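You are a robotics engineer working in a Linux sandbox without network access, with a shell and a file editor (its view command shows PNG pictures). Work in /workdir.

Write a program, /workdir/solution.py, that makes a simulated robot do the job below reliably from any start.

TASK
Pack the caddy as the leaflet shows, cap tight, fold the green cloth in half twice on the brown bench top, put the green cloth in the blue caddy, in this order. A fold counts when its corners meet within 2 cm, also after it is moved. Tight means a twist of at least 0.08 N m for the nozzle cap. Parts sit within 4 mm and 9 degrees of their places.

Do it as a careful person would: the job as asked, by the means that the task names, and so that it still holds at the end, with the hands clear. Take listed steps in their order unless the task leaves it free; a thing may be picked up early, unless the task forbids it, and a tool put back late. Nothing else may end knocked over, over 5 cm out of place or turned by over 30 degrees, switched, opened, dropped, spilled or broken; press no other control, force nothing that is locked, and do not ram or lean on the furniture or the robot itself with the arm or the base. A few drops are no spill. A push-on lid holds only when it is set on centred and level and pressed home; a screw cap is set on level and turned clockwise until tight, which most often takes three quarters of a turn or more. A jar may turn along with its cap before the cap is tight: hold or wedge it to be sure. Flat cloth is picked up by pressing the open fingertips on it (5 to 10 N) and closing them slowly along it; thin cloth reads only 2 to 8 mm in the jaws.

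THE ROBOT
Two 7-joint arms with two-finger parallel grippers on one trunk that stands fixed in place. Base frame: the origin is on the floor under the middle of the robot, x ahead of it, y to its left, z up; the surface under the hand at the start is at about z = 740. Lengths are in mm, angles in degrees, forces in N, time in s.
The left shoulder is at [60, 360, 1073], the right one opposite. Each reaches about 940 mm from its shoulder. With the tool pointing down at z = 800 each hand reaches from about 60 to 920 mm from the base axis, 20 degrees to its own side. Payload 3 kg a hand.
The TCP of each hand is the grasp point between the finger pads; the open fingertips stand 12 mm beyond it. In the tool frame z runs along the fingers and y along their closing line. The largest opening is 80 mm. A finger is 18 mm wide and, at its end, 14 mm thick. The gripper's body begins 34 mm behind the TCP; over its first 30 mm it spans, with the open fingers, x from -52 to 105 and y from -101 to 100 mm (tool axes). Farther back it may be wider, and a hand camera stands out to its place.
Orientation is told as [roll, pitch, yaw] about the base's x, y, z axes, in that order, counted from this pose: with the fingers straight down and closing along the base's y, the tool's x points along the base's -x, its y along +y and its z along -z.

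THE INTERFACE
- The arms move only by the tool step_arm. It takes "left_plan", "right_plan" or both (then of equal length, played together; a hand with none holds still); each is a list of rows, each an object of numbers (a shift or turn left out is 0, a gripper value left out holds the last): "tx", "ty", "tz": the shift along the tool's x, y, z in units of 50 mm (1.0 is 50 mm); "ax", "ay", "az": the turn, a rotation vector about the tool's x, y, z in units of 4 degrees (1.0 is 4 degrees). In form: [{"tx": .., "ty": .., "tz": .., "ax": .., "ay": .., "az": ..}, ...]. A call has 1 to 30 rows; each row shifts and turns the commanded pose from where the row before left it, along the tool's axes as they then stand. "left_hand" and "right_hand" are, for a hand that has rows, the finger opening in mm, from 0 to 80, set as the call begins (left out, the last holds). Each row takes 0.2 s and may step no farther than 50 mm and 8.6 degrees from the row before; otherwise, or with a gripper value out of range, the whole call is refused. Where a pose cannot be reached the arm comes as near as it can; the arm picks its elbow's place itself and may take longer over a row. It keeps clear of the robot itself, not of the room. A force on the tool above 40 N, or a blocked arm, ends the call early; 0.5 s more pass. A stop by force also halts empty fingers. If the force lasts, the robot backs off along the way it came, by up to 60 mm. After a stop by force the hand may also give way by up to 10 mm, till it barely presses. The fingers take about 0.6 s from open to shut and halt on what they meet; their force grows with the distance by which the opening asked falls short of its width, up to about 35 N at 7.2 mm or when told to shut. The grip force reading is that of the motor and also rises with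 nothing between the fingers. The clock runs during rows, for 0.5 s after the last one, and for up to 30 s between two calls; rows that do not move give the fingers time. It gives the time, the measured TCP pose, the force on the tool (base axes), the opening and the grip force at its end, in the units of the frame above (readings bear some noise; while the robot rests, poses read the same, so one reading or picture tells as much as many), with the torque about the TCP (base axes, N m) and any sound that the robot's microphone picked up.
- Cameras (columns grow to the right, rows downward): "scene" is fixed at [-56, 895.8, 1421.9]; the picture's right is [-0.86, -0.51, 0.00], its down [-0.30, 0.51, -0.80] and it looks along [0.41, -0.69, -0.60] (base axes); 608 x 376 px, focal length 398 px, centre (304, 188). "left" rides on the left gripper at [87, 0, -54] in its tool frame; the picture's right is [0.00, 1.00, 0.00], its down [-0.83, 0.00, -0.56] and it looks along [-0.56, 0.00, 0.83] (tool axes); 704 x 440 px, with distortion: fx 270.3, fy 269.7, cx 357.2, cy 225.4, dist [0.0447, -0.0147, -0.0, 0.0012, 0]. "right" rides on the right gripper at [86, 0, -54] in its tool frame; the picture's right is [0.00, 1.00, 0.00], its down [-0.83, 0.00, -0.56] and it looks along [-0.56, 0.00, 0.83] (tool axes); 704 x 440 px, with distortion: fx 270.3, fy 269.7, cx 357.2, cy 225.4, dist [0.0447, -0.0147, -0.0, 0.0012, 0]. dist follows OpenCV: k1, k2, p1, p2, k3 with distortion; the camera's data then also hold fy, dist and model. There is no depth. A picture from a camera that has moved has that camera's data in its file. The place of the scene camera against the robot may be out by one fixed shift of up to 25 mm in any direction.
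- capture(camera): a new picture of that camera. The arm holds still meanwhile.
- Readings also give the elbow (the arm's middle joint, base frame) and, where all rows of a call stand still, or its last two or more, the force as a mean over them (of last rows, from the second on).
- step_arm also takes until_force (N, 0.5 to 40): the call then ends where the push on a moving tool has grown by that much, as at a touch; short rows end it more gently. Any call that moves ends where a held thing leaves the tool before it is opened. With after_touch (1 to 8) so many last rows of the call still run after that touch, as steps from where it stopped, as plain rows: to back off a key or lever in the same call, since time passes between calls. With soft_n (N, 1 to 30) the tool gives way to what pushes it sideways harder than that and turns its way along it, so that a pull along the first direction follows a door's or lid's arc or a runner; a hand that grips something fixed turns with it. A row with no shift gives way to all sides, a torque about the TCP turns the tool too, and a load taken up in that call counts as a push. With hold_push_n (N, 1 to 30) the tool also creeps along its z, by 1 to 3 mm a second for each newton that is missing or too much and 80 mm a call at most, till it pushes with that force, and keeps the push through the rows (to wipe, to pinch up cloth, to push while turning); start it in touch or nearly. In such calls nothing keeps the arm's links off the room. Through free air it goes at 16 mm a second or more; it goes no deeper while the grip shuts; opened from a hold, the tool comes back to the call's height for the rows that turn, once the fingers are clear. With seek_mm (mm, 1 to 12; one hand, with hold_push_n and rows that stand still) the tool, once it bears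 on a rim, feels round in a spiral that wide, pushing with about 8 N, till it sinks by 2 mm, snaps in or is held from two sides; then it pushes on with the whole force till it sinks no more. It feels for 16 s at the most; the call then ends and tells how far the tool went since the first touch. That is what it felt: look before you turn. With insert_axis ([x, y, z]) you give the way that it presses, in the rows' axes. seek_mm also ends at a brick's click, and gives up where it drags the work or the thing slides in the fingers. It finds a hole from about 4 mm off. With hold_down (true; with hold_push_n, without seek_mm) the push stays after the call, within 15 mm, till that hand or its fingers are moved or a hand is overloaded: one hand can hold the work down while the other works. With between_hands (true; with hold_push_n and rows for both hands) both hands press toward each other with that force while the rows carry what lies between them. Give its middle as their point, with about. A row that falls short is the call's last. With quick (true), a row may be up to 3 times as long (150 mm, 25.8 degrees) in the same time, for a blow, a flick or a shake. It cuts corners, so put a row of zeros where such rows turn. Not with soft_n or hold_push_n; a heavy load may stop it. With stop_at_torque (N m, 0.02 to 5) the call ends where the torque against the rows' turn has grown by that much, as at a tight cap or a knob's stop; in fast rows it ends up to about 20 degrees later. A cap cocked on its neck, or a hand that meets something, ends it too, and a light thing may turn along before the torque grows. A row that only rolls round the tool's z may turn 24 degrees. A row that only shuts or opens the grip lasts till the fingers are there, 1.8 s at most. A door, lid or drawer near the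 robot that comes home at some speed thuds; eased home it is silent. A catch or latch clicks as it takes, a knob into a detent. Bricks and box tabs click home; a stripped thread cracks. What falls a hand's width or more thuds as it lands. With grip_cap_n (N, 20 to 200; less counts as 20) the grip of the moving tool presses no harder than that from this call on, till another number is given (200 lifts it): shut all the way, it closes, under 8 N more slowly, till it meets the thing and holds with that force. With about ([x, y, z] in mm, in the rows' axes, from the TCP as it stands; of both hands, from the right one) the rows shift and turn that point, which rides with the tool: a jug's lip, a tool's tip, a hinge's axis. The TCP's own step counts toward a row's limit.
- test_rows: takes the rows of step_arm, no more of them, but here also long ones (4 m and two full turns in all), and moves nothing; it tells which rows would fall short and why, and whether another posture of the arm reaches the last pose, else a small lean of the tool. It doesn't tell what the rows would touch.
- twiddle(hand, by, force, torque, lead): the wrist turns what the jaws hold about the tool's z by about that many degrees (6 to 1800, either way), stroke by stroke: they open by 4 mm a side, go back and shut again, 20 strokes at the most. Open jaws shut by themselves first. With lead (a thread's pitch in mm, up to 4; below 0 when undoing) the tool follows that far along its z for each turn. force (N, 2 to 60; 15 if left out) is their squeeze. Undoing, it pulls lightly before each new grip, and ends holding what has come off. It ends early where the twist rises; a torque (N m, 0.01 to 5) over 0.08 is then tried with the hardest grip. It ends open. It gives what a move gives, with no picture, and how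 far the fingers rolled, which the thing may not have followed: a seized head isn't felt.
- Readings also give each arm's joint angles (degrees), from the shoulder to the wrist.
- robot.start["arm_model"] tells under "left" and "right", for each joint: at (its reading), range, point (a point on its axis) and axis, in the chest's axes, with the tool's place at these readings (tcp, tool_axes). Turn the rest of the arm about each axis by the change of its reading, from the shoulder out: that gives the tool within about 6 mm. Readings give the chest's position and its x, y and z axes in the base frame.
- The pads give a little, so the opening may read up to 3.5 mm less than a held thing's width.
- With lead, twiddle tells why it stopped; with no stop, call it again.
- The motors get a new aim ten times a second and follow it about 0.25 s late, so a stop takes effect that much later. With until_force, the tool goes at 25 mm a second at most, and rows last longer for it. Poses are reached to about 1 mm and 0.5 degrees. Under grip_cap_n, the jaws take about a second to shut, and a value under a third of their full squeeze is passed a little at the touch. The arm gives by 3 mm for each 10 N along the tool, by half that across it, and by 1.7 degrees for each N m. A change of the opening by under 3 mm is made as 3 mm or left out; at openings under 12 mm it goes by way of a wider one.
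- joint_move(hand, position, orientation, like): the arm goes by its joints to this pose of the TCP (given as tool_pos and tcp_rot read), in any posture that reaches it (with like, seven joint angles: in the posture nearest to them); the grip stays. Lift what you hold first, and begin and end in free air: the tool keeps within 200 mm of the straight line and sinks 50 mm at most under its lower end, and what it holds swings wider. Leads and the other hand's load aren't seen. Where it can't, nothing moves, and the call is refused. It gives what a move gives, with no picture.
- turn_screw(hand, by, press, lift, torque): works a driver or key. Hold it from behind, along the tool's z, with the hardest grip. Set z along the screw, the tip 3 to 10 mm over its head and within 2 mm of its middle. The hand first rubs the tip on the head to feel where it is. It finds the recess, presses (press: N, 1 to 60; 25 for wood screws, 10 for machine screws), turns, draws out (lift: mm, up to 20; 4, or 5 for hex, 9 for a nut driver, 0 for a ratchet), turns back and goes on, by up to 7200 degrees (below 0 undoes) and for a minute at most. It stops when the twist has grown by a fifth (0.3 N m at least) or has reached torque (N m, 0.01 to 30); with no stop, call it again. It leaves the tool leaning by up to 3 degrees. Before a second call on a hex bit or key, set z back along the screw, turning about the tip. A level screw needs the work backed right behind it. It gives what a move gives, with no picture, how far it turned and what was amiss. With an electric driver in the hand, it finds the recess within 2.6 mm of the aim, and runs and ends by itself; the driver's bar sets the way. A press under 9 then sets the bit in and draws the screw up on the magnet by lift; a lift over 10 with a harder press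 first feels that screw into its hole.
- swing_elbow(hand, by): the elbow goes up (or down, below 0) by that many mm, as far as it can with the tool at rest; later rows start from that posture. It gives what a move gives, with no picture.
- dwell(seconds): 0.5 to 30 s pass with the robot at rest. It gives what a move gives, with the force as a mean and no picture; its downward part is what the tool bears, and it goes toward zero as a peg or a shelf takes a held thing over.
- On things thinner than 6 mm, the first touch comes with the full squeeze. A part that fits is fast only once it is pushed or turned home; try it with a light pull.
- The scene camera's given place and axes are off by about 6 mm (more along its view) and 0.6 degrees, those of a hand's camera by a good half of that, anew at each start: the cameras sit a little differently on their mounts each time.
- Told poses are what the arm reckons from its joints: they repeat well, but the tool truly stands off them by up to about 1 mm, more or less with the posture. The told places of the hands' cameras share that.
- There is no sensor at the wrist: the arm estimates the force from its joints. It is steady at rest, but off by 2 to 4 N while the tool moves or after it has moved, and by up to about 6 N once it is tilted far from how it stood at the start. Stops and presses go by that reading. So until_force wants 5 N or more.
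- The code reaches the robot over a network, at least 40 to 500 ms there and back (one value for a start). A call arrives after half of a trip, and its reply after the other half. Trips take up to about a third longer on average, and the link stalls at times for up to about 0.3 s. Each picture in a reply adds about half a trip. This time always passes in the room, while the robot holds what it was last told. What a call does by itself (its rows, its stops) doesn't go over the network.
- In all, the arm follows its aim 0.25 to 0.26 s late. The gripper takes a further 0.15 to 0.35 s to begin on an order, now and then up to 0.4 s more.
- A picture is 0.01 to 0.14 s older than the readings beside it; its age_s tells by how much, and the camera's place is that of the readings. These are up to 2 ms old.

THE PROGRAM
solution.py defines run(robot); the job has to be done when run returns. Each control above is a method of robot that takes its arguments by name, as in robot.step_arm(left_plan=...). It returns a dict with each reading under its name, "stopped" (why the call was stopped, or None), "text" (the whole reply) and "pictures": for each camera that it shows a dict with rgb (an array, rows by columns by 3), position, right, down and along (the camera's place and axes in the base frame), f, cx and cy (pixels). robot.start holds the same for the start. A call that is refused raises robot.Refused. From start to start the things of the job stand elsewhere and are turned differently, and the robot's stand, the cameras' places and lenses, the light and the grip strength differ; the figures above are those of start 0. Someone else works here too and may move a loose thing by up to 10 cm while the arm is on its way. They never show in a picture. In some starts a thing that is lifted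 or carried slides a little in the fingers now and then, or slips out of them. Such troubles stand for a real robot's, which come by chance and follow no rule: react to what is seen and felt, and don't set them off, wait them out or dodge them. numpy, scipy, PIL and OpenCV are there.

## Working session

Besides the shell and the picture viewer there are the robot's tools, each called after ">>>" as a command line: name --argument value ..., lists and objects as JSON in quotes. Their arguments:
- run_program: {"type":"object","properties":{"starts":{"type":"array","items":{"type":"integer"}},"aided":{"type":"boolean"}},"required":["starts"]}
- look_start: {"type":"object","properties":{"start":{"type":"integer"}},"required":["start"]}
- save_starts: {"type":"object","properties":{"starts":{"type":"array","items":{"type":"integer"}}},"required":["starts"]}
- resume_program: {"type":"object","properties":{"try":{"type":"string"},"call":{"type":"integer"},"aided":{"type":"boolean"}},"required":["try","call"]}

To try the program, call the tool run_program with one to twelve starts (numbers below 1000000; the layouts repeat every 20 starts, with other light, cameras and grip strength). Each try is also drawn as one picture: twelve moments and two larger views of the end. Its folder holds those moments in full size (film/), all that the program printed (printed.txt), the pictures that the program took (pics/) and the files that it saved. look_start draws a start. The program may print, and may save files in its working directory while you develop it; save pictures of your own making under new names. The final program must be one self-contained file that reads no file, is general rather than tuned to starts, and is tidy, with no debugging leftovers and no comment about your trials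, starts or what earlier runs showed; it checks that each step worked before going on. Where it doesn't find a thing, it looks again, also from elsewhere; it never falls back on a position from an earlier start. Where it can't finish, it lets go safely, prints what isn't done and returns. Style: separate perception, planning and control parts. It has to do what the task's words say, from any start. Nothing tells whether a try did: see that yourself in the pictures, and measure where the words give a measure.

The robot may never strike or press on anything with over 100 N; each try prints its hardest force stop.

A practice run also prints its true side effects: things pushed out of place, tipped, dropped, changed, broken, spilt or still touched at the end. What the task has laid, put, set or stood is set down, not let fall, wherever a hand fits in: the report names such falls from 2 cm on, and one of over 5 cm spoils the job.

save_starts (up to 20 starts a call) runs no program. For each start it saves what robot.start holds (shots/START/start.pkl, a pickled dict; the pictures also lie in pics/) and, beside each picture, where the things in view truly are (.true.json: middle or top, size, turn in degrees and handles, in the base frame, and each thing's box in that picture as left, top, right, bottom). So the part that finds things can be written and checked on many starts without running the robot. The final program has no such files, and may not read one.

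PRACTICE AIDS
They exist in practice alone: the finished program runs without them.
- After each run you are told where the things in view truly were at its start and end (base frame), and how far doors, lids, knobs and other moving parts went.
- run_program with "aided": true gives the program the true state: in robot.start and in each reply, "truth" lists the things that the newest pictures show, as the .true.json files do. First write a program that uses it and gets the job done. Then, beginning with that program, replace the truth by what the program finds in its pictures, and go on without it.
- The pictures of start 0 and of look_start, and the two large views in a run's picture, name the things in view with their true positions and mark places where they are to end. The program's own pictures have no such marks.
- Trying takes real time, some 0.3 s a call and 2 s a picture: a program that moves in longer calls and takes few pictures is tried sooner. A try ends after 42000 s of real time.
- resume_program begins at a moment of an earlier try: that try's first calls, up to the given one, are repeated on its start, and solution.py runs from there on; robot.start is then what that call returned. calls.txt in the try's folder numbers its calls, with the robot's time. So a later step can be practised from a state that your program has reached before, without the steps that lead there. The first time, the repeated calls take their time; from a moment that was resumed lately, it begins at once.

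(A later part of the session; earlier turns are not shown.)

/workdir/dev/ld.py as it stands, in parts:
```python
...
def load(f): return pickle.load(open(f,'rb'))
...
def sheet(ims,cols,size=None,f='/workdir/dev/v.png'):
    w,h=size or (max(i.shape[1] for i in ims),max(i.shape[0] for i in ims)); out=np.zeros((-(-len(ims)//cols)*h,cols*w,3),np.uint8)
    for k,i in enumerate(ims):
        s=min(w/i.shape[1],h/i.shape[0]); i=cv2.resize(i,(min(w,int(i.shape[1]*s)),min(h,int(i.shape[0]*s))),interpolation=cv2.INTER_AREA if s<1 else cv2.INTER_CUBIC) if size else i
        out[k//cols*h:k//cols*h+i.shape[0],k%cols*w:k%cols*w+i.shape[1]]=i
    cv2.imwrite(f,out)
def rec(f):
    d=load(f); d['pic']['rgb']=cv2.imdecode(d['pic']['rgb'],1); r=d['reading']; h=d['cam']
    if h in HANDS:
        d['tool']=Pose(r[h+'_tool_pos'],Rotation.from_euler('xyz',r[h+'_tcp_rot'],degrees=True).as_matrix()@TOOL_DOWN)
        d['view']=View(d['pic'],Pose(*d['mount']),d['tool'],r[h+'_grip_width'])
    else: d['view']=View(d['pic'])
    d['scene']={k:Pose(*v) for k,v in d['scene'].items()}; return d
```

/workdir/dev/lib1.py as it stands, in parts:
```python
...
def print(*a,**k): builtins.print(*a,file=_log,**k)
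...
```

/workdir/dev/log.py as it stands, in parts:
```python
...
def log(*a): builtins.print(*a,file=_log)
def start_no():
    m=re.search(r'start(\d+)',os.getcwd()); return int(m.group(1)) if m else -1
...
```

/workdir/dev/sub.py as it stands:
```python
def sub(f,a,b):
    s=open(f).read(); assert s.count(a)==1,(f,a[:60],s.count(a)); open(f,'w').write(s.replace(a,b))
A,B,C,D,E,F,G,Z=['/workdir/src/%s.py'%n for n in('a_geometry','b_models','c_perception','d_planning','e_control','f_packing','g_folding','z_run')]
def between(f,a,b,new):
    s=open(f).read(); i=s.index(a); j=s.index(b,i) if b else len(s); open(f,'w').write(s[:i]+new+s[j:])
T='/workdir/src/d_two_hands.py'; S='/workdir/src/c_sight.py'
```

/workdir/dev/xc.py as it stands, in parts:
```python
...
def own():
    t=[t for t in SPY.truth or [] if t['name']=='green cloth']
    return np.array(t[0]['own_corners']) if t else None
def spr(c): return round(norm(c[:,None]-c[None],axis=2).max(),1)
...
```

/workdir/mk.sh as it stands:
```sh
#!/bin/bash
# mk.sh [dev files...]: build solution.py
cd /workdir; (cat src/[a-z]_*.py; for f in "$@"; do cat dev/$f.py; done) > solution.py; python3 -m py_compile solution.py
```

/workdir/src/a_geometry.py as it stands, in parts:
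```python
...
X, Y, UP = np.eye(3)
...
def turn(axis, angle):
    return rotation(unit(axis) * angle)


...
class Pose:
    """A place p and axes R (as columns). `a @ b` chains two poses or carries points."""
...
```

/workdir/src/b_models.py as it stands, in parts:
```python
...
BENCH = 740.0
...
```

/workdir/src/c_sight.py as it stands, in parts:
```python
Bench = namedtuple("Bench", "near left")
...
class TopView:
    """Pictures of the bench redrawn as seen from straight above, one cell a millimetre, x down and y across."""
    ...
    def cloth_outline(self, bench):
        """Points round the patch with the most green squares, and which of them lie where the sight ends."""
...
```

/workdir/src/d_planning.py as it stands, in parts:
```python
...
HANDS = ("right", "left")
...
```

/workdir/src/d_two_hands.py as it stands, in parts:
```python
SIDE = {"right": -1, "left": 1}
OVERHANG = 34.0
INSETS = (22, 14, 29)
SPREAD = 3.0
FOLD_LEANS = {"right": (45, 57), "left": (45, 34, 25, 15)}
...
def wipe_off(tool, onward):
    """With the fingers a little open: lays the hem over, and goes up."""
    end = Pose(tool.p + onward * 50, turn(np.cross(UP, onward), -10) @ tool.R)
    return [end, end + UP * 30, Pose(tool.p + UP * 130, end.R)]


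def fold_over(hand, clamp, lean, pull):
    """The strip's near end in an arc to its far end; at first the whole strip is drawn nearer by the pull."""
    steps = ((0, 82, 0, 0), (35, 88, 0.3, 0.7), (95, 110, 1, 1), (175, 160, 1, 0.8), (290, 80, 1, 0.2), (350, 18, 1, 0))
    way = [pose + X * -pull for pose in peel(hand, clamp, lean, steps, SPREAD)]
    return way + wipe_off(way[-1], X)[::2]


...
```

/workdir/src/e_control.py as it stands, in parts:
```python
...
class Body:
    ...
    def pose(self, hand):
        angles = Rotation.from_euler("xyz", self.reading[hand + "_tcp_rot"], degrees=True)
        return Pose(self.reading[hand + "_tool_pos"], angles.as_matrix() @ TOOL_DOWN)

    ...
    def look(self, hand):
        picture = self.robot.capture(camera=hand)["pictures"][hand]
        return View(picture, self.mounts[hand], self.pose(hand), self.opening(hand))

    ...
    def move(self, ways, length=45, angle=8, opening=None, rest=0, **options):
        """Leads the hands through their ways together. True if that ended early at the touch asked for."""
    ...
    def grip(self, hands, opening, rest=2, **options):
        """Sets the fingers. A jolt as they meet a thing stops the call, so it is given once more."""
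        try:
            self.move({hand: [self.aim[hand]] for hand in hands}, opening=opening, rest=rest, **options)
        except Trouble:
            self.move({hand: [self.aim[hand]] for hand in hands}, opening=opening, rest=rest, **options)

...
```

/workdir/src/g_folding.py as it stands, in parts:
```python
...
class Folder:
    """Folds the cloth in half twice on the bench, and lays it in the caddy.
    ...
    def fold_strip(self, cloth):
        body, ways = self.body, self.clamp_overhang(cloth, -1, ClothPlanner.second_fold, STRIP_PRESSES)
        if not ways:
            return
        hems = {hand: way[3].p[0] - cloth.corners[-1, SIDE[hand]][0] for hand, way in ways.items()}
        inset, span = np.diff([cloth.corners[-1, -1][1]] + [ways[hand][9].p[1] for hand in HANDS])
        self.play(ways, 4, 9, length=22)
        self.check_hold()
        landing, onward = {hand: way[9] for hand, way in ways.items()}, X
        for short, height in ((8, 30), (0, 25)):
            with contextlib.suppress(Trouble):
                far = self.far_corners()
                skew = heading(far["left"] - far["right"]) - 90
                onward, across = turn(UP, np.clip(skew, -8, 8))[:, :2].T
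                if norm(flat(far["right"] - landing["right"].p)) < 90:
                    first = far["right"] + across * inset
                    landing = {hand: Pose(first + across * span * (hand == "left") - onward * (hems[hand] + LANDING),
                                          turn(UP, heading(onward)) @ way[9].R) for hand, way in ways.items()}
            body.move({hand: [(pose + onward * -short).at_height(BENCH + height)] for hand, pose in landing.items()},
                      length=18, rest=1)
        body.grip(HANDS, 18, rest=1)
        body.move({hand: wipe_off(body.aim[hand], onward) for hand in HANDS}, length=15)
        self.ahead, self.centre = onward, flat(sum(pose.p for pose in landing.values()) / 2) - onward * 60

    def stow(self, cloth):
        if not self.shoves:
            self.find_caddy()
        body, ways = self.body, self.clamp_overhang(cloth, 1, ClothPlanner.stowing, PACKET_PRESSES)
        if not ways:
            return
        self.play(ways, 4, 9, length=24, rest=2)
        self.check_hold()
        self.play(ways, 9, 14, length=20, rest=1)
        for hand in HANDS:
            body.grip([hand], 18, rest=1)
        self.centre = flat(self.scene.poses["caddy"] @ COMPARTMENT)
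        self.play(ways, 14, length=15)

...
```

View /workdir/dev/v.png

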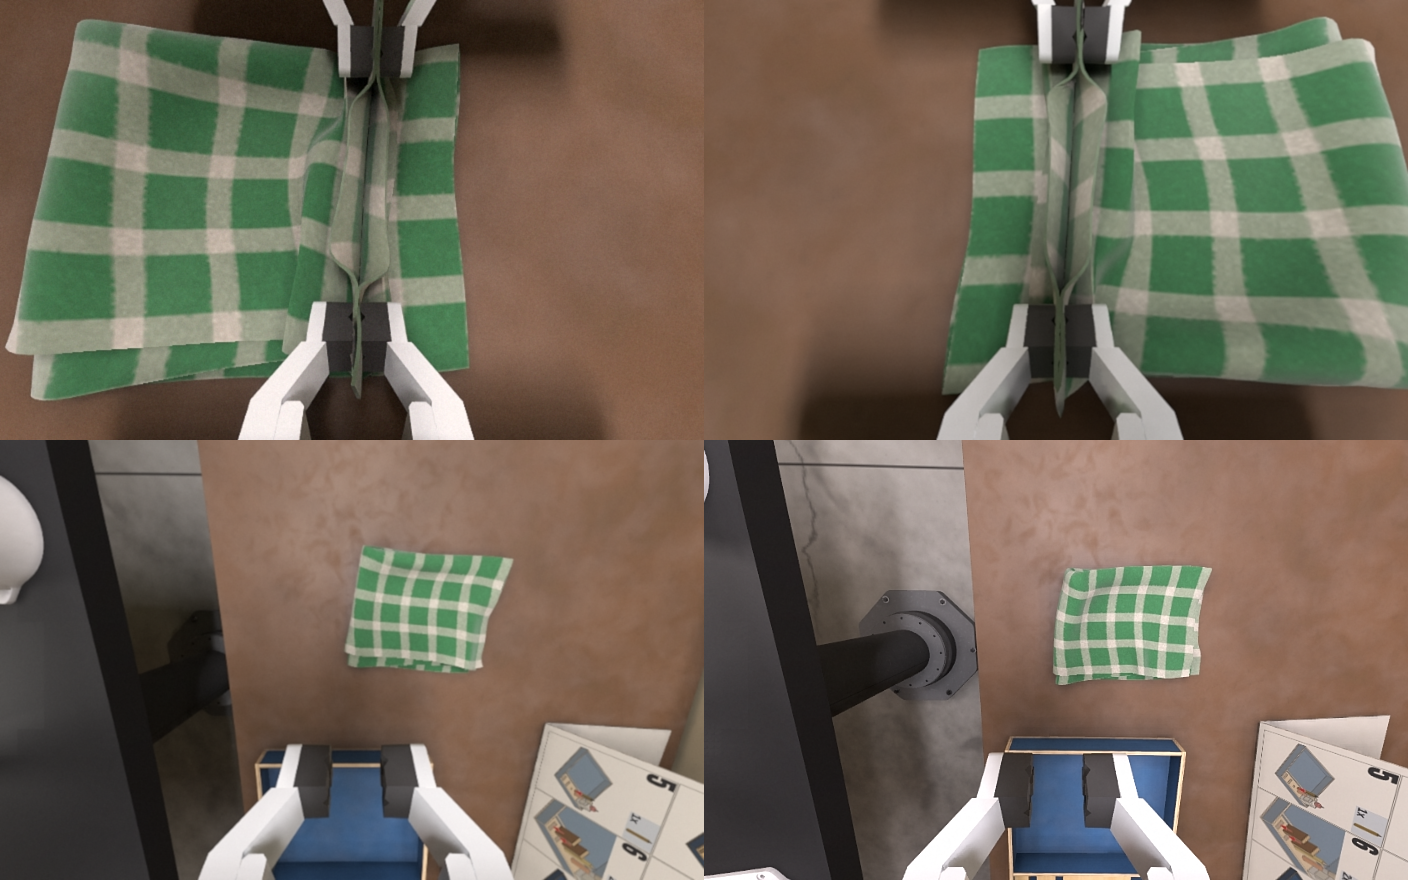

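```bash
cd /workdir && cat > dev/t21.py <<'EOF'
exec(open('/workdir/dev/ld.py').read())
ims=[]
for run in sorted(glob.glob('runs/%s_start*'%sys.argv[1])):
    fs=sorted(glob.glob(run+'/v*.pkl')); k=[i for i,f in enumerate(fs) if 'far_corners' in load(f)['where']][:4]
    if len(k)<4: continue
    out=[]
    for i in (k[0],k[2],k[3]+1):
        d=rec(fs[i]); T=TopView([d['view']],BENCH+10); o,cut=T.cloth_outline(Bench(0,0)); own=np.array([t for t in d['truth'] if t['name']=='green cloth'][0]['own_corners']); far=own[own[:,2].argmin()]
        mid=o[np.abs(o[:,1]-far[1]-60)<25]; out.append('bottom %.0f tcp %.0f'%(far[0]-mid[:,0].min(),far[0]-d['tool'].p[0]))
        if i<k[3]: ims.append(np.uint8(d['view'].rgb[...,::-1]))
    print(run[-3:],out)
sheet(ims,4,(440,275))
EOF
OMP_NUM_THREADS=1 timeout 550 python3 dev/t21.py 047
```

```text
260 ['bottom 202 tcp 81', 'bottom 199 tcp 41', 'bottom 192 tcp 153']
261 ['bottom 202 tcp 71', 'bottom 187 tcp 34', 'bottom 187 tcp 147']
263 ['bottom 189 tcp 63', 'bottom 184 tcp 42', 'bottom 194 tcp 177']
264 ['bottom 193 tcp 71', 'bottom 186 tcp 40', 'bottom 180 tcp 151']
267 ['bottom 180 tcp 67', 'bottom 178 tcp 34', 'bottom 175 tcp 174']
269 ['bottom 190 tcp 61', 'bottom 186 tcp 43', 'bottom 220 tcp 191']
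272 ['bottom 195 tcp 67', 'bottom 180 tcp 34', 'bottom 187 tcp 159']
274 ['bottom 189 tcp 64', 'bottom 188 tcp 36', 'bottom 170 tcp 161']
```

View /workdir/dev/v.png

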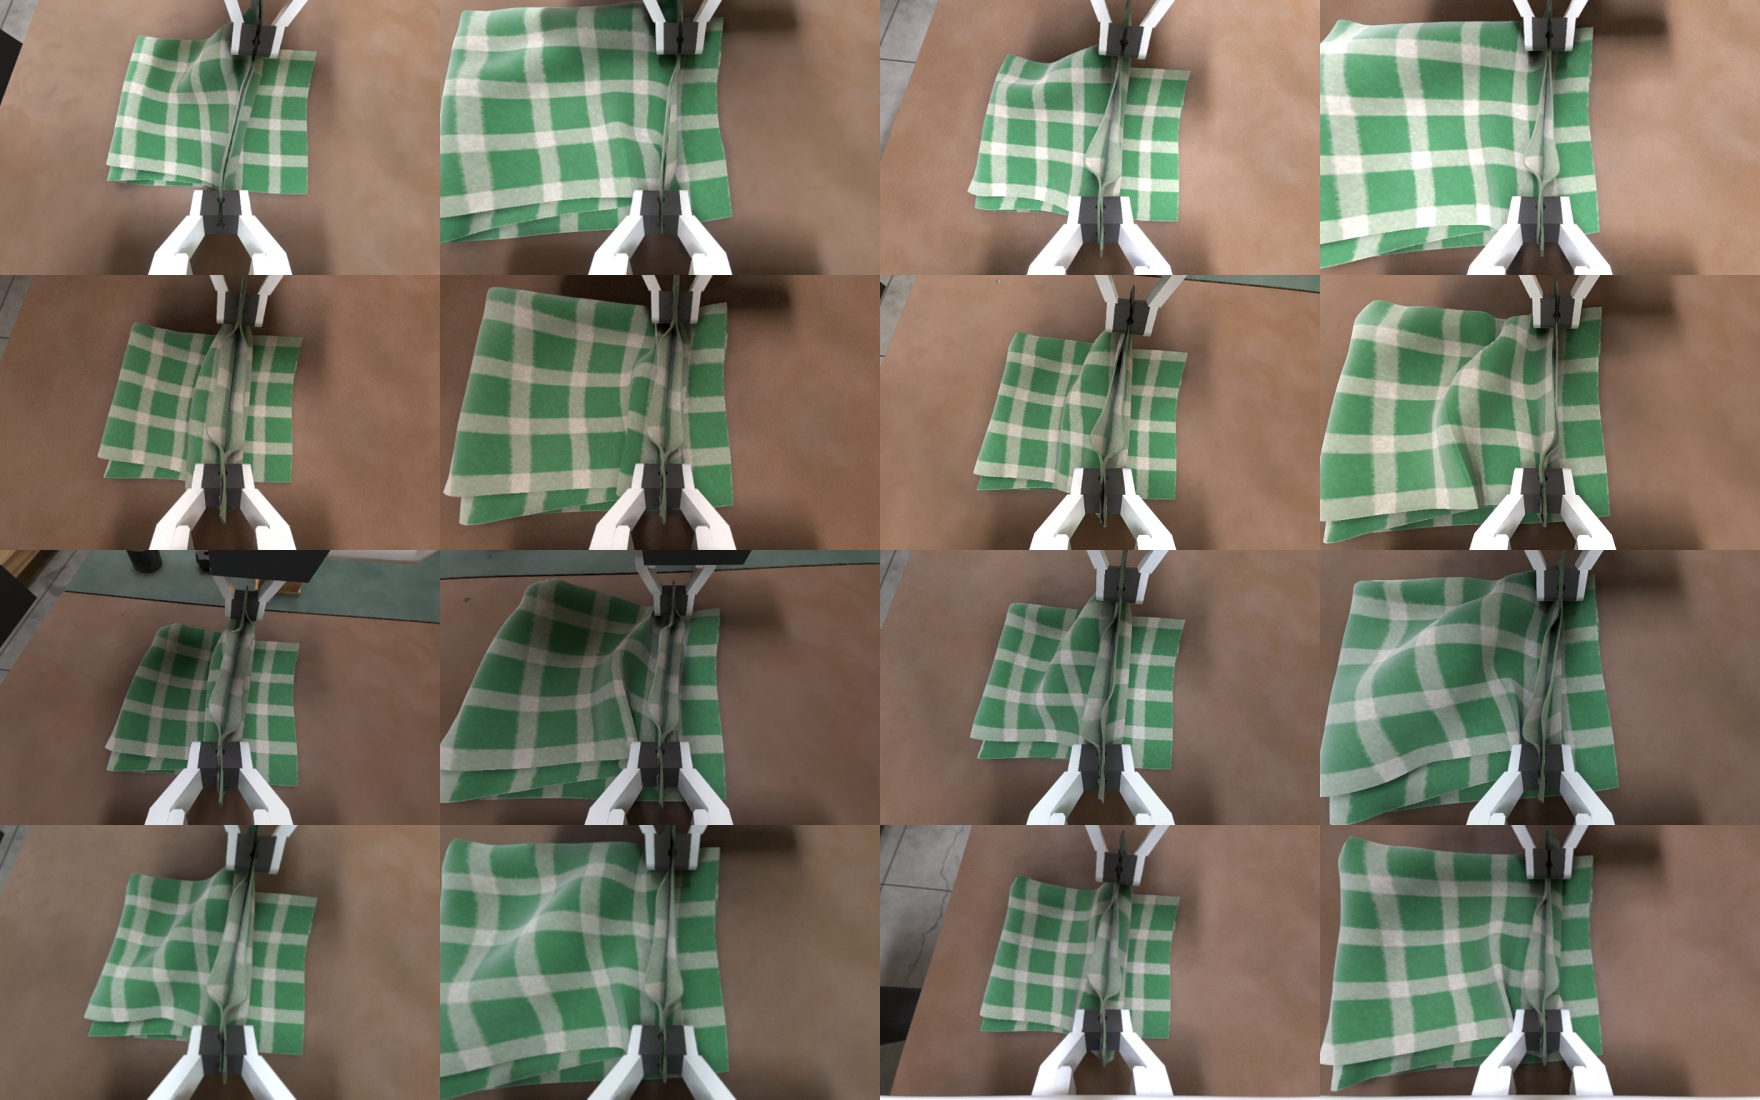

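```bash
cd /workdir && cat > /tmp/e.py <<'EOF'
exec(open('/workdir/dev/sub.py').read())
sub(T,'OVERHANG = 34.0','OVERHANG = 29.0')
sub(T,'(290, 80, 1, 0.2)','(250, 85, 1, 0.3)')
sub(T,'SPREAD = 3.0','SPREAD = 1.5')
sub(G,'((8, 30), (0, 25))','((28, 45), (0, 25))')
sub(G,'landing["right"].p)) < 90','landing["right"].p)) < 110')
sub(G,'''        body.grip(HANDS, 18, rest=1)
        body.move({hand: wipe_off(body.aim[hand], onward) for hand in HANDS}, length=15)
''','''        self.let_go(onward)
''')
sub(G,'''    def stow(self''','''    def let_go(self, onward):
        body = self.body
        body.grip(HANDS, 18, rest=1)
        body.move({hand: wipe_off(body.aim[hand], onward) for hand in HANDS}, length=15)

    def stow(self''')
EOF
python3 /tmp/e.py; cat > dev/x21.py <<'EOF'
# fold-2 release variants
V=start_no()//20%4; LEAN=(45,57,57)[start_no()//80%3]
FOLD_LEANS={'right':(LEAN,),'left':(LEAN,)}
def st(tag,b):
    o=own(); i=np.argsort(o[:,2]) if tag!='end' else G['IDX']; G['IDX']=G.get('IDX',i); i=IDX
    log('ST',tag,'tcp',(b.pose('right').p-o[i[0]]).round().astype(int).tolist(),'L1',o[i[0]].round().astype(int).tolist(),(o[i[1:]]-o[i[0]]).round().astype(int).tolist(),spr(o))
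def let_go(s,on):
    b=s.body; log('ST variant',V,LEAN); b.look('right'); st('land',b); a=dict(b.aim); ax=np.cross(UP,on)
    def mv(tag,x,z,t=0,**k): b.move({h:[Pose(a[h].p+on*x+UP*z,turn(ax,-t)@a[h].R)] for h in HANDS},length=12,**k); st(tag,b)
    if V==0: b.grip(HANDS,18,rest=1); st('open',b); mv('w1',25,0,5); mv('w2',50,0,10); mv('up',50,30,10)
    if V==1: b.grip(HANDS,18,rest=1); st('open',b); mv('w1',12,10,5); mv('w2',45,16,10); mv('up',50,40,10)
    if V==2: mv('turn',0,0,-13); b.grip(HANDS,64,rest=2); st('open',b); mv('up',0,40,-13)
    if V==3: mv('turn',0,0,-13); b.grip(HANDS,24,rest=1); st('open',b); mv('w1',12,6,-13); b.grip(HANDS,60,rest=1); st('open',b); mv('w2',40,22,-13)
    b.move({h:[Pose(a[h].p+UP*130,a[h].R)] for h in HANDS},length=25); st('end',b); b.look('right')
    raise SystemExit
Folder.let_go=let_go
EOF
python3 - <<'EOF'
exec(open('/workdir/dev/ld.py').read())
R=turn(np.cross(UP,X),-10); print('up vector after turn -10:',R@UP)
EOF
./mk.sh log xc x20 x21; for n in 321 341 361 381 401 421 441 461 483 503 523 543; do echo -n "$n:$((n/20%4)),$((n/80%3)) "; done
```

```text
up vector after turn -10: [-0.17  0.    0.98]
321:0,1 341:1,1 361:2,1 381:3,1 401:0,2 421:1,2 441:2,2 461:3,2 483:0,0 503:1,0 523:2,0 543:3,0 
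```

>>> run_program --starts '[321,341,361,381,403,423,443,463,483,503,523,543]' --aided true

```text
start 321: the program ran to its end; ended at 129 s after 63 calls; force stops 0; side effects: none; picture: runs/048_start321/film.png
truly, at the start (base frame, mm): square bottle middle [778.0, -301.0, 795.0], turned -111.0 degrees; round brush middle [603.0, -320.0, 808.0], turned -90.0 degrees; flat pencil middle [557.0, -320.0, 806.0], turned -90.0 degrees; clamp pad middle [699.0, -323.0, 770.0], turned 32.0 degrees; clamp pad middle [458.0, -361.0, 770.0], turned -160.0 degrees; nozzle cap middle [801.0, -199.0, 755.0], turned -70.0 degrees; green cloth middle [635.0, 307.0, 741.0], its own corners [[418.0, 459.0, 741.0], [441.0, 138.0, 741.0], [843.0, 162.0, 741.0], [820.0, 483.0, 741.0]], 100% lying open; brown bench top top [745.0, 85.0, 740.0], turned -90.0 degrees; blue caddy top [570.0, -75.0, 746.0], turned -90.0 degrees; blue caddy middle [570.0, -110.0, 761.0], turned -90.0 degrees; green rib middle [521.0, -422.0, 761.0], turned -90.0 degrees; black rib middle [516.0, -459.0, 761.0], turned -90.0 degrees; red rib middle [527.0, -496.0, 761.0], turned -90.0 degrees; tip block middle [713.0, -440.0, 760.0], turned -90.0 degrees; blue rib middle [519.0, -533.0, 761.0], turned -90.0 degrees; white rib middle [514.0, -570.0, 761.0], turned -90.0 degrees
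truly, at the end (base frame, mm): square bottle middle [778.0, -301.0, 795.0], turned -111.0 degrees; round brush middle [603.0, -320.0, 808.0], turned -90.0 degrees; flat pencil middle [557.0, -320.0, 806.0], turned -90.0 degrees; clamp pad middle [699.0, -323.0, 770.0], turned 32.0 degrees; clamp pad middle [458.0, -361.0, 770.0], turned -160.0 degrees; nozzle cap middle [801.0, -199.0, 755.0], turned -70.0 degrees; green cloth middle [639.0, 215.0, 745.0], its own corners [[752.0, 165.0, 752.0], [752.0, 162.0, 749.0], [745.0, 155.0, 743.0], [739.0, 155.0, 741.0]], 27% lying open; brown bench top top [745.0, 85.0, 740.0], turned -90.0 degrees; blue caddy top [570.0, -75.0, 746.0], turned -90.0 degrees; blue caddy middle [570.0, -110.0, 761.0], turned -90.0 degrees; leaflet middle [957.0, -87.0, 873.0], turned -91.0 degrees; star knob middle [605.0, 630.0, 750.0], turned -90.0 degrees; iron weight middle [505.0, 625.0, 770.0], turned -90.0 degrees
gave up

start 341: the program ran to its end; ended at 119 s after 63 calls; force stops 0; side effects: none; picture: runs/048_start341/film.png
truly, at the start (base frame, mm): square bottle middle [778.0, -301.0, 795.0], turned -111.0 degrees; round brush middle [603.0, -320.0, 808.0], turned -90.0 degrees; flat pencil middle [557.0, -320.0, 806.0], turned -90.0 degrees; clamp pad middle [699.0, -323.0, 770.0], turned 32.0 degrees; clamp pad middle [458.0, -361.0, 770.0], turned -160.0 degrees; nozzle cap middle [801.0, -199.0, 755.0], turned -70.0 degrees; green cloth middle [635.0, 307.0, 741.0], its own corners [[418.0, 459.0, 741.0], [441.0, 138.0, 741.0], [843.0, 162.0, 741.0], [820.0, 483.0, 741.0]], 100% lying open; brown bench top top [745.0, 85.0, 740.0], turned -90.0 degrees; blue caddy top [570.0, -75.0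, 746.0], turned -90.0 degrees; green rib middle [521.0, -422.0, 761.0], turned -90.0 degrees; black rib middle [516.0, -459.0, 761.0], turned -90.0 degrees; tip block middle [713.0, -440.0, 760.0], turned -90.0 degrees; red rib middle [527.0, -496.0, 761.0], turned -90.0 degrees; blue rib middle [519.0, -533.0, 761.0], turned -90.0 degrees; root block middle [728.0, -515.0, 757.0], turned -90.0 degrees; blue caddy middle [570.0, -110.0, 761.0], turned -90.0 degrees
truly, at the end (base frame, mm): square bottle middle [778.0, -301.0, 795.0], turned -111.0 degrees; round brush middle [603.0, -320.0, 808.0], turned -90.0 degrees; flat pencil middle [557.0, -320.0, 806.0], turned -90.0 degrees; clamp pad middle [699.0, -323.0, 770.0], turned 32.0 degrees; clamp pad middle [458.0, -361.0, 770.0], turned -160.0 degrees; nozzle cap middle [801.0, -199.0, 755.0], turned -70.0 degrees; green cloth middle [624.0, 214.0, 745.0], its own corners [[721.0, 142.0, 746.0], [726.0, 140.0, 744.0], [713.0, 131.0, 743.0], [708.0, 135.0, 741.0]], 26% lying open; brown bench top top [745.0, 85.0, 740.0], turned -90.0 degrees; blue caddy top [570.0, -75.0, 746.0], turned -90.0 degrees; blue caddy middle [570.0, -110.0, 761.0], turned -90.0 degrees; leaflet middle [957.0, -87.0, 873.0], turned -91.0 degrees; star knob middle [605.0, 630.0, 750.0], turned -90.0 degrees
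gave up

start 361: the program ran to its end; ended at 124 s after 62 calls; force stops 0; side effects: none; picture: runs/048_start361/film.png
truly, at the start (base frame, mm): square bottle middle [778.0, -301.0, 795.0], turned -111.0 degrees; round brush middle [603.0, -320.0, 808.0], turned -90.0 degrees; flat pencil middle [557.0, -320.0, 806.0], turned -90.0 degrees; clamp pad middle [699.0, -323.0, 770.0], turned 32.0 degrees; clamp pad middle [458.0, -361.0, 770.0], turned -160.0 degrees; nozzle cap middle [800.0, -199.0, 755.0], turned -70.0 degrees; green cloth middle [635.0, 307.0, 741.0], its own corners [[418.0, 458.0, 741.0], [441.0, 138.0, 741.0], [843.0, 162.0, 741.0], [820.0, 482.0, 741.0]], 100% lying open; brown bench top top [745.0, 85.0, 740.0], turned -90.0 degrees; blue caddy top [570.0, -75.0, 746.0], turned -90.0 degrees; blue caddy middle [570.0, -110.0, 761.0], turned -90.0 degrees; green rib middle [521.0, -422.0, 761.0], turned -90.0 degrees; black rib middle [516.0, -459.0, 761.0], turned -90.0 degrees; red rib middle [526.0, -496.0, 761.0], turned -90.0 degrees; tip block middle [712.0, -441.0, 760.0], turned -90.0 degrees; blue rib middle [519.0, -533.0, 761.0], turned -90.0 degrees; white rib middle [514.0, -570.0, 761.0], turned -90.0 degrees
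truly, at the end (base frame, mm): square bottle middle [778.0, -301.0, 795.0], turned -111.0 degrees; round brush middle [603.0, -320.0, 808.0], turned -90.0 degrees; flat pencil middle [557.0, -320.0, 806.0], turned -90.0 degrees; clamp pad middle [699.0, -323.0, 770.0], turned 32.0 degrees; clamp pad middle [458.0, -361.0, 770.0], turned -160.0 degrees; nozzle cap middle [800.0, -199.0, 755.0], turned -70.0 degrees; green cloth middle [623.0, 230.0, 746.0], its own corners [[719.0, 166.0, 746.0], [734.0, 168.0, 744.0], [722.0, 157.0, 743.0], [716.0, 160.0, 741.0]], 26% lying open; brown bench top top [745.0, 85.0, 740.0], turned -90.0 degrees; blue caddy top [570.0, -75.0, 746.0], turned -90.0 degrees; blue caddy middle [570.0, -110.0, 761.0], turned -90.0 degrees; star knob middle [605.0, 630.0, 750.0], turned -90.0 degrees; leaflet middle [957.0, -88.0, 873.0], turned -91.0 degrees; iron weight middle [505.0, 625.0, 770.0], turned -90.0 degrees; star knob middle [605.0, 705.0, 750.0], turned -90.0 degrees
gave up

start 381: the program ran to its end; ended at 126 s after 64 calls; force stops 0; side effects: none; picture: runs/048_start381/film.png
truly, at the start (base frame, mm): square bottle middle [778.0, -301.0, 795.0], turned -111.0 degrees; round brush middle [603.0, -320.0, 808.0], turned -90.0 degrees; flat pencil middle [557.0, -320.0, 806.0], turned -90.0 degrees; clamp pad middle [699.0, -323.0, 770.0], turned 32.0 degrees; clamp pad middle [458.0, -361.0, 770.0], turned -160.0 degrees; nozzle cap middle [801.0, -199.0, 755.0], turned -70.0 degrees; green cloth middle [635.0, 307.0, 741.0], its own corners [[418.0, 459.0, 741.0], [441.0, 138.0, 741.0], [843.0, 162.0, 741.0], [820.0, 483.0, 741.0]], 100% lying open; brown bench top top [745.0, 85.0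, 740.0], turned -90.0 degrees; blue caddy top [570.0, -75.0, 746.0], turned -90.0 degrees; green rib middle [521.0, -422.0, 761.0], turned -90.0 degrees; black rib middle [516.0, -459.0, 761.0], turned -90.0 degrees; red rib middle [527.0, -496.0, 761.0], turned -90.0 degrees; tip block middle [713.0, -440.0, 760.0], turned -90.0 degrees; blue rib middle [519.0, -533.0, 761.0], turned -90.0 degrees; blue caddy middle [570.0, -110.0, 761.0], turned -90.0 degrees; white rib middle [514.0, -570.0, 761.0], turned -90.0 degrees
truly, at the end (base frame, mm): square bottle middle [778.0, -301.0, 795.0], turned -111.0 degrees; round brush middle [603.0, -320.0, 808.0], turned -90.0 degrees; clamp pad middle [699.0, -323.0, 770.0], turned 32.0 degrees; nozzle cap middle [801.0, -199.0, 755.0], turned -70.0 degrees; green cloth middle [622.0, 223.0, 746.0], its own corners [[723.0, 157.0, 747.0], [726.0, 155.0, 743.0], [717.0, 147.0, 743.0], [712.0, 150.0, 741.0]], 27% lying open; brown bench top top [745.0, 85.0, 740.0], turned -90.0 degrees; blue caddy top [570.0, -75.0, 746.0], turned -90.0 degrees; clamp screw middle [737.0, 598.0, 831.0], turned -90.0 degrees; upright c-clamp middle [720.0, 598.0, 793.0], turned -90.0 degrees; blue caddy middle [570.0, -110.0, 761.0], turned -90.0 degrees; leaflet middle [957.0, -87.0, 873.0], turned -91.0 degrees; star knob middle [605.0, 630.0, 750.0], turned -90.0 degrees; clamp screw middle [737.0, 673.0, 831.0], turned -90.0 degrees; upright c-clamp middle [720.0, 673.0, 793.0], turned -90.0 degrees; iron weight middle [505.0, 625.0, 770.0], turned -90.0 degrees; star knob middle [605.0, 705.0, 750.0], turned -90.0 degrees
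gave up

start 403: the program ran to its end; ended at 123 s after 65 calls; force stops 0; side effects: none; picture: runs/048_start403/film.png
truly, at the start (base frame, mm): square bottle middle [709.0, -182.0, 795.0], turned 178.0 degrees; round brush middle [553.0, -320.0, 808.0], turned -90.0 degrees; flat pencil middle [507.0, -320.0, 806.0], turned -90.0 degrees; clamp pad middle [523.0, -282.0, 770.0], turned 5.0 degrees; clamp pad middle [417.0, -320.0, 775.0], turned -90.0 degrees; nozzle cap middle [757.0, -294.0, 755.0], turned -111.0 degrees; green cloth middle [595.0, 295.0, 741.0], its own corners [[363.0, 421.0, 741.0], [421.0, 105.0, 741.0], [818.0, 174.0, 741.0], [759.0, 490.0, 741.0]], 100% lying open; brown bench top top [695.0, 85.0, 740.0], turned -90.0 degrees; blue caddy top [520.0, -75.0, 746.0], turned -90.0 degrees; tip block middle [663.0, -440.0, 760.0], turned -90.0 degrees; blue caddy middle [520.0, -110.0, 761.0], turned -90.0 degrees; green rib middle [471.0, -422.0, 761.0], turned -90.0 degrees; black rib middle [466.0, -459.0, 761.0], turned -90.0 degrees; root block middle [678.0, -515.0, 757.0], turned -90.0 degrees; red rib middle [477.0, -496.0, 761.0], turned -90.0 degrees; blue rib middle [469.0, -533.0, 761.0], turned -90.0 degrees
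truly, at the end (base frame, mm): square bottle middle [709.0, -182.0, 795.0], turned 178.0 degrees; nozzle cap middle [757.0, -294.0, 755.0], turned -111.0 degrees; green cloth middle [599.0, 247.0, 745.0], its own corners [[693.0, 173.0, 746.0], [691.0, 166.0, 745.0], [686.0, 160.0, 743.0], [682.0, 163.0, 741.0]], 27% lying open; brown bench top top [695.0, 85.0, 740.0], turned -90.0 degrees; blue caddy top [520.0, -75.0, 746.0], turned -90.0 degrees; clamp screw middle [687.0, 598.0, 831.0], turned -90.0 degrees; upright c-clamp middle [670.0, 598.0, 793.0], turned -90.0 degrees; clamp screw middle [687.0, 673.0, 831.0], turned -90.0 degrees; star knob middle [555.0, 630.0, 750.0], turned -90.0 degrees; upright c-clamp middle [670.0, 673.0, 793.0], turned -90.0 degrees; blue caddy middle [520.0, -110.0, 761.0], turned -90.0 degrees; leaflet middle [913.0, -130.0, 873.0], turned -93.0 degrees; iron weight middle [455.0, 625.0, 770.0], turned -90.0 degrees
gave up

start 423: the program ran to its end; ended at 133 s after 65 calls; force stops 0; side effects: none; picture: runs/048_start423/film.png
truly, at the start (base frame, mm): square bottle middle [709.0, -182.0, 795.0], turned 178.0 degrees; round brush middle [553.0, -320.0, 808.0], turned -90.0 degrees; flat pencil middle [507.0, -320.0, 806.0], turned -90.0 degrees; clamp pad middle [523.0, -282.0, 770.0], turned 5.0 degrees; clamp pad middle [417.0, -320.0, 775.0], turned -90.0 degrees; nozzle cap middle [757.0, -294.0, 755.0], turned -111.0 degrees; green cloth middle [595.0, 295.0, 741.0], its own corners [[363.0, 421.0, 741.0], [421.0, 105.0, 741.0], [818.0, 174.0, 741.0], [759.0, 490.0, 741.0]], 100% lying open; brown bench top top [695.0, 85.0, 740.0], turned -90.0 degrees; blue caddy top [520.0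, -75.0, 746.0], turned -90.0 degrees; green rib middle [471.0, -422.0, 761.0], turned -90.0 degrees; blue caddy middle [520.0, -110.0, 761.0], turned -90.0 degrees; tip block middle [663.0, -440.0, 760.0], turned -90.0 degrees; black rib middle [466.0, -459.0, 761.0], turned -90.0 degrees; red rib middle [477.0, -496.0, 761.0], turned -90.0 degrees; blue rib middle [469.0, -533.0, 761.0], turned -90.0 degrees; root block middle [678.0, -515.0, 757.0], turned -90.0 degrees
truly, at the end (base frame, mm): square bottle middle [709.0, -182.0, 795.0], turned 178.0 degrees; round brush middle [553.0, -320.0, 808.0], turned -90.0 degrees; nozzle cap middle [757.0, -294.0, 755.0], turned -111.0 degrees; green cloth middle [609.0, 246.0, 745.0], its own corners [[703.0, 178.0, 747.0], [711.0, 177.0, 744.0], [706.0, 166.0, 743.0], [701.0, 170.0, 741.0]], 27% lying open; brown bench top top [695.0, 85.0, 740.0], turned -90.0 degrees; upright c-clamp middle [670.0, 598.0, 793.0], turned -90.0 degrees; star knob middle [555.0, 630.0, 750.0], turned -90.0 degrees; blue caddy middle [520.0, -110.0, 761.0], turned -90.0 degrees; leaflet middle [913.0, -130.0, 873.0], turned -93.0 degrees; iron weight middle [455.0, 625.0, 770.0], turned -90.0 degrees
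gave up

start 443: the program ran to its end; ended at 132 s after 64 calls; force stops 0; side effects: none; picture: runs/048_start443/film.png
truly, at the start (base frame, mm): square bottle middle [709.0, -182.0, 795.0], turned 178.0 degrees; round brush middle [553.0, -320.0, 808.0], turned -90.0 degrees; flat pencil middle [507.0, -320.0, 806.0], turned -90.0 degrees; clamp pad middle [523.0, -282.0, 770.0], turned 5.0 degrees; clamp pad middle [417.0, -320.0, 775.0], turned -90.0 degrees; nozzle cap middle [757.0, -294.0, 755.0], turned -111.0 degrees; green cloth middle [595.0, 295.0, 741.0], its own corners [[363.0, 421.0, 741.0], [421.0, 105.0, 741.0], [818.0, 174.0, 741.0], [759.0, 490.0, 741.0]], 100% lying open; brown bench top top [695.0, 85.0, 740.0], turned -90.0 degrees; blue caddy top [520.0, -75.0, 746.0], turned -90.0 degrees; blue caddy middle [520.0, -110.0, 761.0], turned -90.0 degrees; green rib middle [471.0, -422.0, 761.0], turned -90.0 degrees; black rib middle [466.0, -459.0, 761.0], turned -90.0 degrees; tip block middle [663.0, -440.0, 760.0], turned -90.0 degrees; red rib middle [477.0, -496.0, 761.0], turned -90.0 degrees; leaflet middle [913.0, -130.0, 873.0], turned -93.0 degrees
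truly, at the end (base frame, mm): square bottle middle [709.0, -182.0, 795.0], turned 178.0 degrees; clamp pad middle [417.0, -320.0, 775.0], turned -90.0 degrees; nozzle cap middle [757.0, -294.0, 755.0], turned -111.0 degrees; green cloth middle [607.0, 249.0, 745.0], its own corners [[705.0, 184.0, 747.0], [708.0, 177.0, 744.0], [702.0, 170.0, 743.0], [697.0, 175.0, 741.0]], 28% lying open; brown bench top top [695.0, 85.0, 740.0], turned -90.0 degrees; blue caddy top [520.0, -75.0, 746.0], turned -90.0 degrees; clamp screw middle [687.0, 598.0, 831.0], turned -90.0 degrees; upright c-clamp middle [670.0, 598.0, 793.0], turned -90.0 degrees; clamp screw middle [687.0, 673.0, 831.0], turned -90.0 degrees; star knob middle [555.0, 630.0, 750.0], turned -90.0 degrees; upright c-clamp middle [670.0, 673.0, 793.0], turned -90.0 degrees; blue caddy middle [520.0, -110.0, 761.0], turned -90.0 degrees; iron weight middle [455.0, 625.0, 770.0], turned -90.0 degrees; leaflet middle [913.0, -130.0, 873.0], turned -93.0 degrees; star knob middle [555.0, 705.0, 750.0], turned -90.0 degrees
gave up

start 463: the program ran to its end; ended at 135 s after 66 calls; force stops 0; side effects: none; picture: runs/048_start463/film.png
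truly, at the start (base frame, mm): square bottle middle [709.0, -182.0, 795.0], turned 178.0 degrees; round brush middle [553.0, -320.0, 808.0], turned -90.0 degrees; flat pencil middle [507.0, -320.0, 806.0], turned -90.0 degrees; clamp pad middle [523.0, -282.0, 770.0], turned 5.0 degrees; clamp pad middle [417.0, -320.0, 775.0], turned -90.0 degrees; nozzle cap middle [757.0, -294.0, 755.0], turned -111.0 degrees; green cloth middle [595.0, 295.0, 741.0], its own corners [[363.0, 421.0, 741.0], [421.0, 105.0, 741.0], [818.0, 174.0, 741.0], [759.0, 490.0, 741.0]], 100% lying open; brown bench top top [695.0, 85.0, 740.0], turned -90.0 degrees; blue caddy top [520.0, -75.0, 746.0], turned -90.0 degrees; green rib middle [471.0, -422.0, 761.0], turned -90.0 degrees; blue caddy middle [520.0, -110.0, 761.0], turned -90.0 degrees; black rib middle [466.0, -459.0, 761.0], turned -90.0 degrees; red rib middle [477.0, -496.0, 761.0], turned -90.0 degrees; tip block middle [663.0, -440.0, 760.0], turned -90.0 degrees; blue rib middle [469.0, -533.0, 761.0], turned -90.0 degrees; white rib middle [464.0, -570.0, 761.0], turned -90.0 degrees
truly, at the end (base frame, mm): square bottle middle [709.0, -182.0, 795.0], turned 178.0 degrees; round brush middle [553.0, -320.0, 808.0], turned -90.0 degrees; nozzle cap middle [757.0, -294.0, 755.0], turned -111.0 degrees; green cloth middle [605.0, 250.0, 746.0], its own corners [[698.0, 179.0, 746.0], [709.0, 177.0, 743.0], [700.0, 173.0, 743.0], [694.0, 176.0, 741.0]], 27% lying open; brown bench top top [695.0, 85.0, 740.0], turned -90.0 degrees; blue caddy top [520.0, -75.0, 746.0], turned -90.0 degrees; clamp screw middle [687.0, 598.0, 831.0], turned -90.0 degrees; clamp screw middle [687.0, 673.0, 831.0], turned -90.0 degrees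; upright c-clamp middle [670.0, 673.0, 793.0], turned -90.0 degrees; blue caddy middle [520.0, -110.0, 761.0], turned -90.0 degrees; leaflet middle [913.0, -130.0, 873.0], turned -93.0 degrees; iron weight middle [455.0, 625.0, 770.0], turned -90.0 degrees
gave up

start 483: the program ran to its end; ended at 153 s after 65 calls; force stops 0; side effects: none; picture: runs/048_start483/film.png
truly, at the start (base frame, mm): square bottle middle [709.0, -182.0, 795.0], turned 178.0 degrees; round brush middle [553.0, -320.0, 808.0], turned -90.0 degrees; flat pencil middle [507.0, -320.0, 806.0], turned -90.0 degrees; clamp pad middle [523.0, -282.0, 770.0], turned 5.0 degrees; clamp pad middle [417.0, -320.0, 775.0], turned -90.0 degrees; nozzle cap middle [757.0, -294.0, 755.0], turned -111.0 degrees; green cloth middle [595.0, 295.0, 741.0], its own corners [[363.0, 421.0, 741.0], [421.0, 105.0, 741.0], [818.0, 174.0, 741.0], [759.0, 490.0, 741.0]], 100% lying open; brown bench top top [695.0, 85.0, 740.0], turned -90.0 degrees; blue caddy top [520.0, -75.0, 746.0], turned -90.0 degrees; green rib middle [471.0, -422.0, 761.0], turned -90.0 degrees; blue caddy middle [520.0, -110.0, 761.0], turned -90.0 degrees; black rib middle [466.0, -459.0, 761.0], turned -90.0 degrees; red rib middle [477.0, -496.0, 761.0], turned -90.0 degrees; tip block middle [663.0, -440.0, 760.0], turned -90.0 degrees; blue rib middle [469.0, -533.0, 761.0], turned -90.0 degrees; white rib middle [464.0, -570.0, 761.0], turned -90.0 degrees
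truly, at the end (base frame, mm): square bottle middle [709.0, -182.0, 795.0], turned 178.0 degrees; clamp pad middle [417.0, -320.0, 775.0], turned -90.0 degrees; nozzle cap middle [757.0, -294.0, 755.0], turned -111.0 degrees; green cloth middle [640.0, 244.0, 746.0], its own corners [[731.0, 178.0, 750.0], [731.0, 160.0, 748.0], [709.0, 147.0, 743.0], [705.0, 153.0, 741.0]], 27% lying open; brown bench top top [695.0, 85.0, 740.0], turned -90.0 degrees; blue caddy top [520.0, -75.0, 746.0], turned -90.0 degrees; clamp screw middle [687.0, 598.0, 831.0], turned -90.0 degrees; upright c-clamp middle [670.0, 598.0, 793.0], turned -90.0 degrees; clamp screw middle [687.0, 673.0, 831.0], turned -90.0 degrees; upright c-clamp middle [670.0, 673.0, 793.0], turned -90.0 degrees; blue caddy middle [520.0, -110.0, 761.0], turned -90.0 degrees; leaflet middle [913.0, -130.0, 873.0], turned -93.0 degrees; star knob middle [555.0, 705.0, 750.0], turned -90.0 degrees
gave up

start 503: the program ran to its end; ended at 128 s after 65 calls; force stops 0; side effects: none; picture: runs/048_start503/film.png
truly, at the start (base frame, mm): square bottle middle [709.0, -182.0, 795.0], turned 178.0 degrees; round brush middle [553.0, -320.0, 808.0], turned -90.0 degrees; flat pencil middle [507.0, -320.0, 806.0], turned -90.0 degrees; clamp pad middle [523.0, -282.0, 770.0], turned 5.0 degrees; clamp pad middle [417.0, -320.0, 775.0], turned -90.0 degrees; nozzle cap middle [757.0, -294.0, 755.0], turned -111.0 degrees; green cloth middle [595.0, 295.0, 741.0], its own corners [[363.0, 421.0, 741.0], [421.0, 105.0, 741.0], [818.0, 174.0, 741.0], [759.0, 490.0, 741.0]], 100% lying open; brown bench top top [695.0, 85.0, 740.0], turned -90.0 degrees; blue caddy top [520.0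, -75.0, 746.0], turned -90.0 degrees; tip block middle [663.0, -440.0, 760.0], turned -90.0 degrees; green rib middle [471.0, -422.0, 761.0], turned -90.0 degrees; blue caddy middle [520.0, -110.0, 761.0], turned -90.0 degrees; black rib middle [466.0, -459.0, 761.0], turned -90.0 degrees; root block middle [678.0, -515.0, 757.0], turned -90.0 degrees; red rib middle [477.0, -496.0, 761.0], turned -90.0 degrees; blue rib middle [469.0, -533.0, 761.0], turned -90.0 degrees
truly, at the end (base frame, mm): square bottle middle [709.0, -182.0, 795.0], turned 178.0 degrees; round brush middle [553.0, -320.0, 808.0], turned -90.0 degrees; nozzle cap middle [757.0, -294.0, 755.0], turned -111.0 degrees; green cloth middle [611.0, 236.0, 746.0], its own corners [[710.0, 171.0, 746.0], [717.0, 171.0, 744.0], [708.0, 164.0, 743.0], [703.0, 167.0, 741.0]], 26% lying open; brown bench top top [695.0, 85.0, 740.0], turned -90.0 degrees; blue caddy top [520.0, -75.0, 746.0], turned -90.0 degrees; clamp screw middle [687.0, 598.0, 831.0], turned -90.0 degrees; upright c-clamp middle [670.0, 598.0, 793.0], turned -90.0 degrees; clamp screw middle [687.0, 673.0, 831.0], turned -90.0 degrees; blue caddy middle [520.0, -110.0, 761.0], turned -90.0 degrees; upright c-clamp middle [670.0, 673.0, 793.0], turned -90.0 degrees; leaflet middle [913.0, -130.0, 873.0], turned -93.0 degrees; star knob middle [555.0, 705.0, 750.0], turned -90.0 degrees
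gave up

start 523: the program ran to its end; ended at 124 s after 64 calls; force stops 0; side effects: none; picture: runs/048_start523/film.png
truly, at the start (base frame, mm): square bottle middle [709.0, -182.0, 795.0], turned 178.0 degrees; round brush middle [553.0, -320.0, 808.0], turned -90.0 degrees; flat pencil middle [507.0, -320.0, 806.0], turned -90.0 degrees; clamp pad middle [523.0, -282.0, 770.0], turned 5.0 degrees; clamp pad middle [417.0, -320.0, 775.0], turned -90.0 degrees; nozzle cap middle [757.0, -294.0, 755.0], turned -111.0 degrees; green cloth middle [595.0, 295.0, 741.0], its own corners [[363.0, 421.0, 741.0], [421.0, 105.0, 741.0], [818.0, 174.0, 741.0], [759.0, 490.0, 741.0]], 100% lying open; brown bench top top [695.0, 85.0, 740.0], turned -90.0 degrees; blue caddy top [520.0, -75.0, 746.0], turned -90.0 degrees; blue caddy middle [520.0, -110.0, 761.0], turned -90.0 degrees; tip block middle [662.0, -441.0, 760.0], turned -90.0 degrees; leaflet middle [913.0, -130.0, 873.0], turned -93.0 degrees; green rib middle [471.0, -422.0, 761.0], turned -90.0 degrees; root block middle [678.0, -515.0, 757.0], turned -90.0 degrees; black rib middle [466.0, -459.0, 761.0], turned -90.0 degrees; red rib middle [476.0, -496.0, 761.0], turned -90.0 degrees
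truly, at the end (base frame, mm): square bottle middle [709.0, -182.0, 795.0], turned 178.0 degrees; round brush middle [553.0, -320.0, 808.0], turned -90.0 degrees; flat pencil middle [507.0, -320.0, 806.0], turned -90.0 degrees; clamp pad middle [523.0, -282.0, 770.0], turned 5.0 degrees; clamp pad middle [417.0, -320.0, 775.0], turned -90.0 degrees; nozzle cap middle [757.0, -294.0, 755.0], turned -111.0 degrees; green cloth middle [606.0, 241.0, 746.0], its own corners [[698.0, 176.0, 747.0], [713.0, 176.0, 744.0], [703.0, 168.0, 743.0], [698.0, 172.0, 741.0]], 26% lying open; brown bench top top [695.0, 85.0, 740.0], turned -90.0 degrees; blue caddy top [520.0, -75.0, 746.0], turned -90.0 degrees; clamp screw middle [687.0, 598.0, 831.0], turned -90.0 degrees; upright c-clamp middle [671.0, 598.0, 793.0], turned -90.0 degrees; clamp screw middle [687.0, 673.0, 831.0], turned -90.0 degrees; star knob middle [555.0, 630.0, 750.0], turned -90.0 degrees; upright c-clamp middle [671.0, 673.0, 793.0], turned -90.0 degrees; blue caddy middle [520.0, -110.0, 761.0], turned -90.0 degrees; leaflet middle [913.0, -130.0, 873.0], turned -93.0 degrees
gave up

start 543: the program ran to its end; ended at 133 s after 66 calls; force stops 0; side effects: none; picture: runs/048_start543/film.png
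truly, at the start (base frame, mm): square bottle middle [709.0, -182.0, 795.0], turned 178.0 degrees; round brush middle [553.0, -320.0, 808.0], turned -90.0 degrees; flat pencil middle [507.0, -320.0, 806.0], turned -90.0 degrees; clamp pad middle [523.0, -282.0, 770.0], turned 5.0 degrees; clamp pad middle [417.0, -320.0, 775.0], turned -90.0 degrees; nozzle cap middle [757.0, -294.0, 755.0], turned -111.0 degrees; green cloth middle [595.0, 295.0, 741.0], its own corners [[363.0, 421.0, 741.0], [421.0, 105.0, 741.0], [818.0, 174.0, 741.0], [759.0, 490.0, 741.0]], 100% lying open; brown bench top top [695.0, 85.0, 740.0], turned -90.0 degrees; blue caddy top [520.0, -75.0, 746.0], turned -90.0 degrees; blue caddy middle [520.0, -110.0, 761.0], turned -90.0 degrees; green rib middle [471.0, -422.0, 761.0], turned -90.0 degrees; tip block middle [663.0, -440.0, 760.0], turned -90.0 degrees; black rib middle [466.0, -459.0, 761.0], turned -90.0 degrees; red rib middle [477.0, -496.0, 761.0], turned -90.0 degrees; blue rib middle [469.0, -533.0, 761.0], turned -90.0 degrees; root block middle [678.0, -515.0, 757.0], turned -90.0 degrees
truly, at the end (base frame, mm): square bottle middle [709.0, -182.0, 795.0], turned 178.0 degrees; round brush middle [553.0, -320.0, 808.0], turned -90.0 degrees; nozzle cap middle [757.0, -294.0, 755.0], turned -111.0 degrees; green cloth middle [604.0, 238.0, 747.0], its own corners [[636.0, 172.0, 772.0], [633.0, 175.0, 774.0], [694.0, 160.0, 743.0], [689.0, 163.0, 741.0]], 26% lying open; brown bench top top [695.0, 85.0, 740.0], turned -90.0 degrees; blue caddy top [520.0, -75.0, 746.0], turned -90.0 degrees; clamp screw middle [687.0, 598.0, 831.0], turned -90.0 degrees; upright c-clamp middle [670.0, 598.0, 793.0], turned -90.0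 degrees; clamp screw middle [687.0, 673.0, 831.0], turned -90.0 degrees; blue caddy middle [520.0, -110.0, 761.0], turned -90.0 degrees; upright c-clamp middle [670.0, 673.0, 793.0], turned -90.0 degrees; leaflet middle [913.0, -130.0, 873.0], turned -93.0 degrees; star knob middle [555.0, 705.0, 750.0], turned -90.0 degrees
gave up
```

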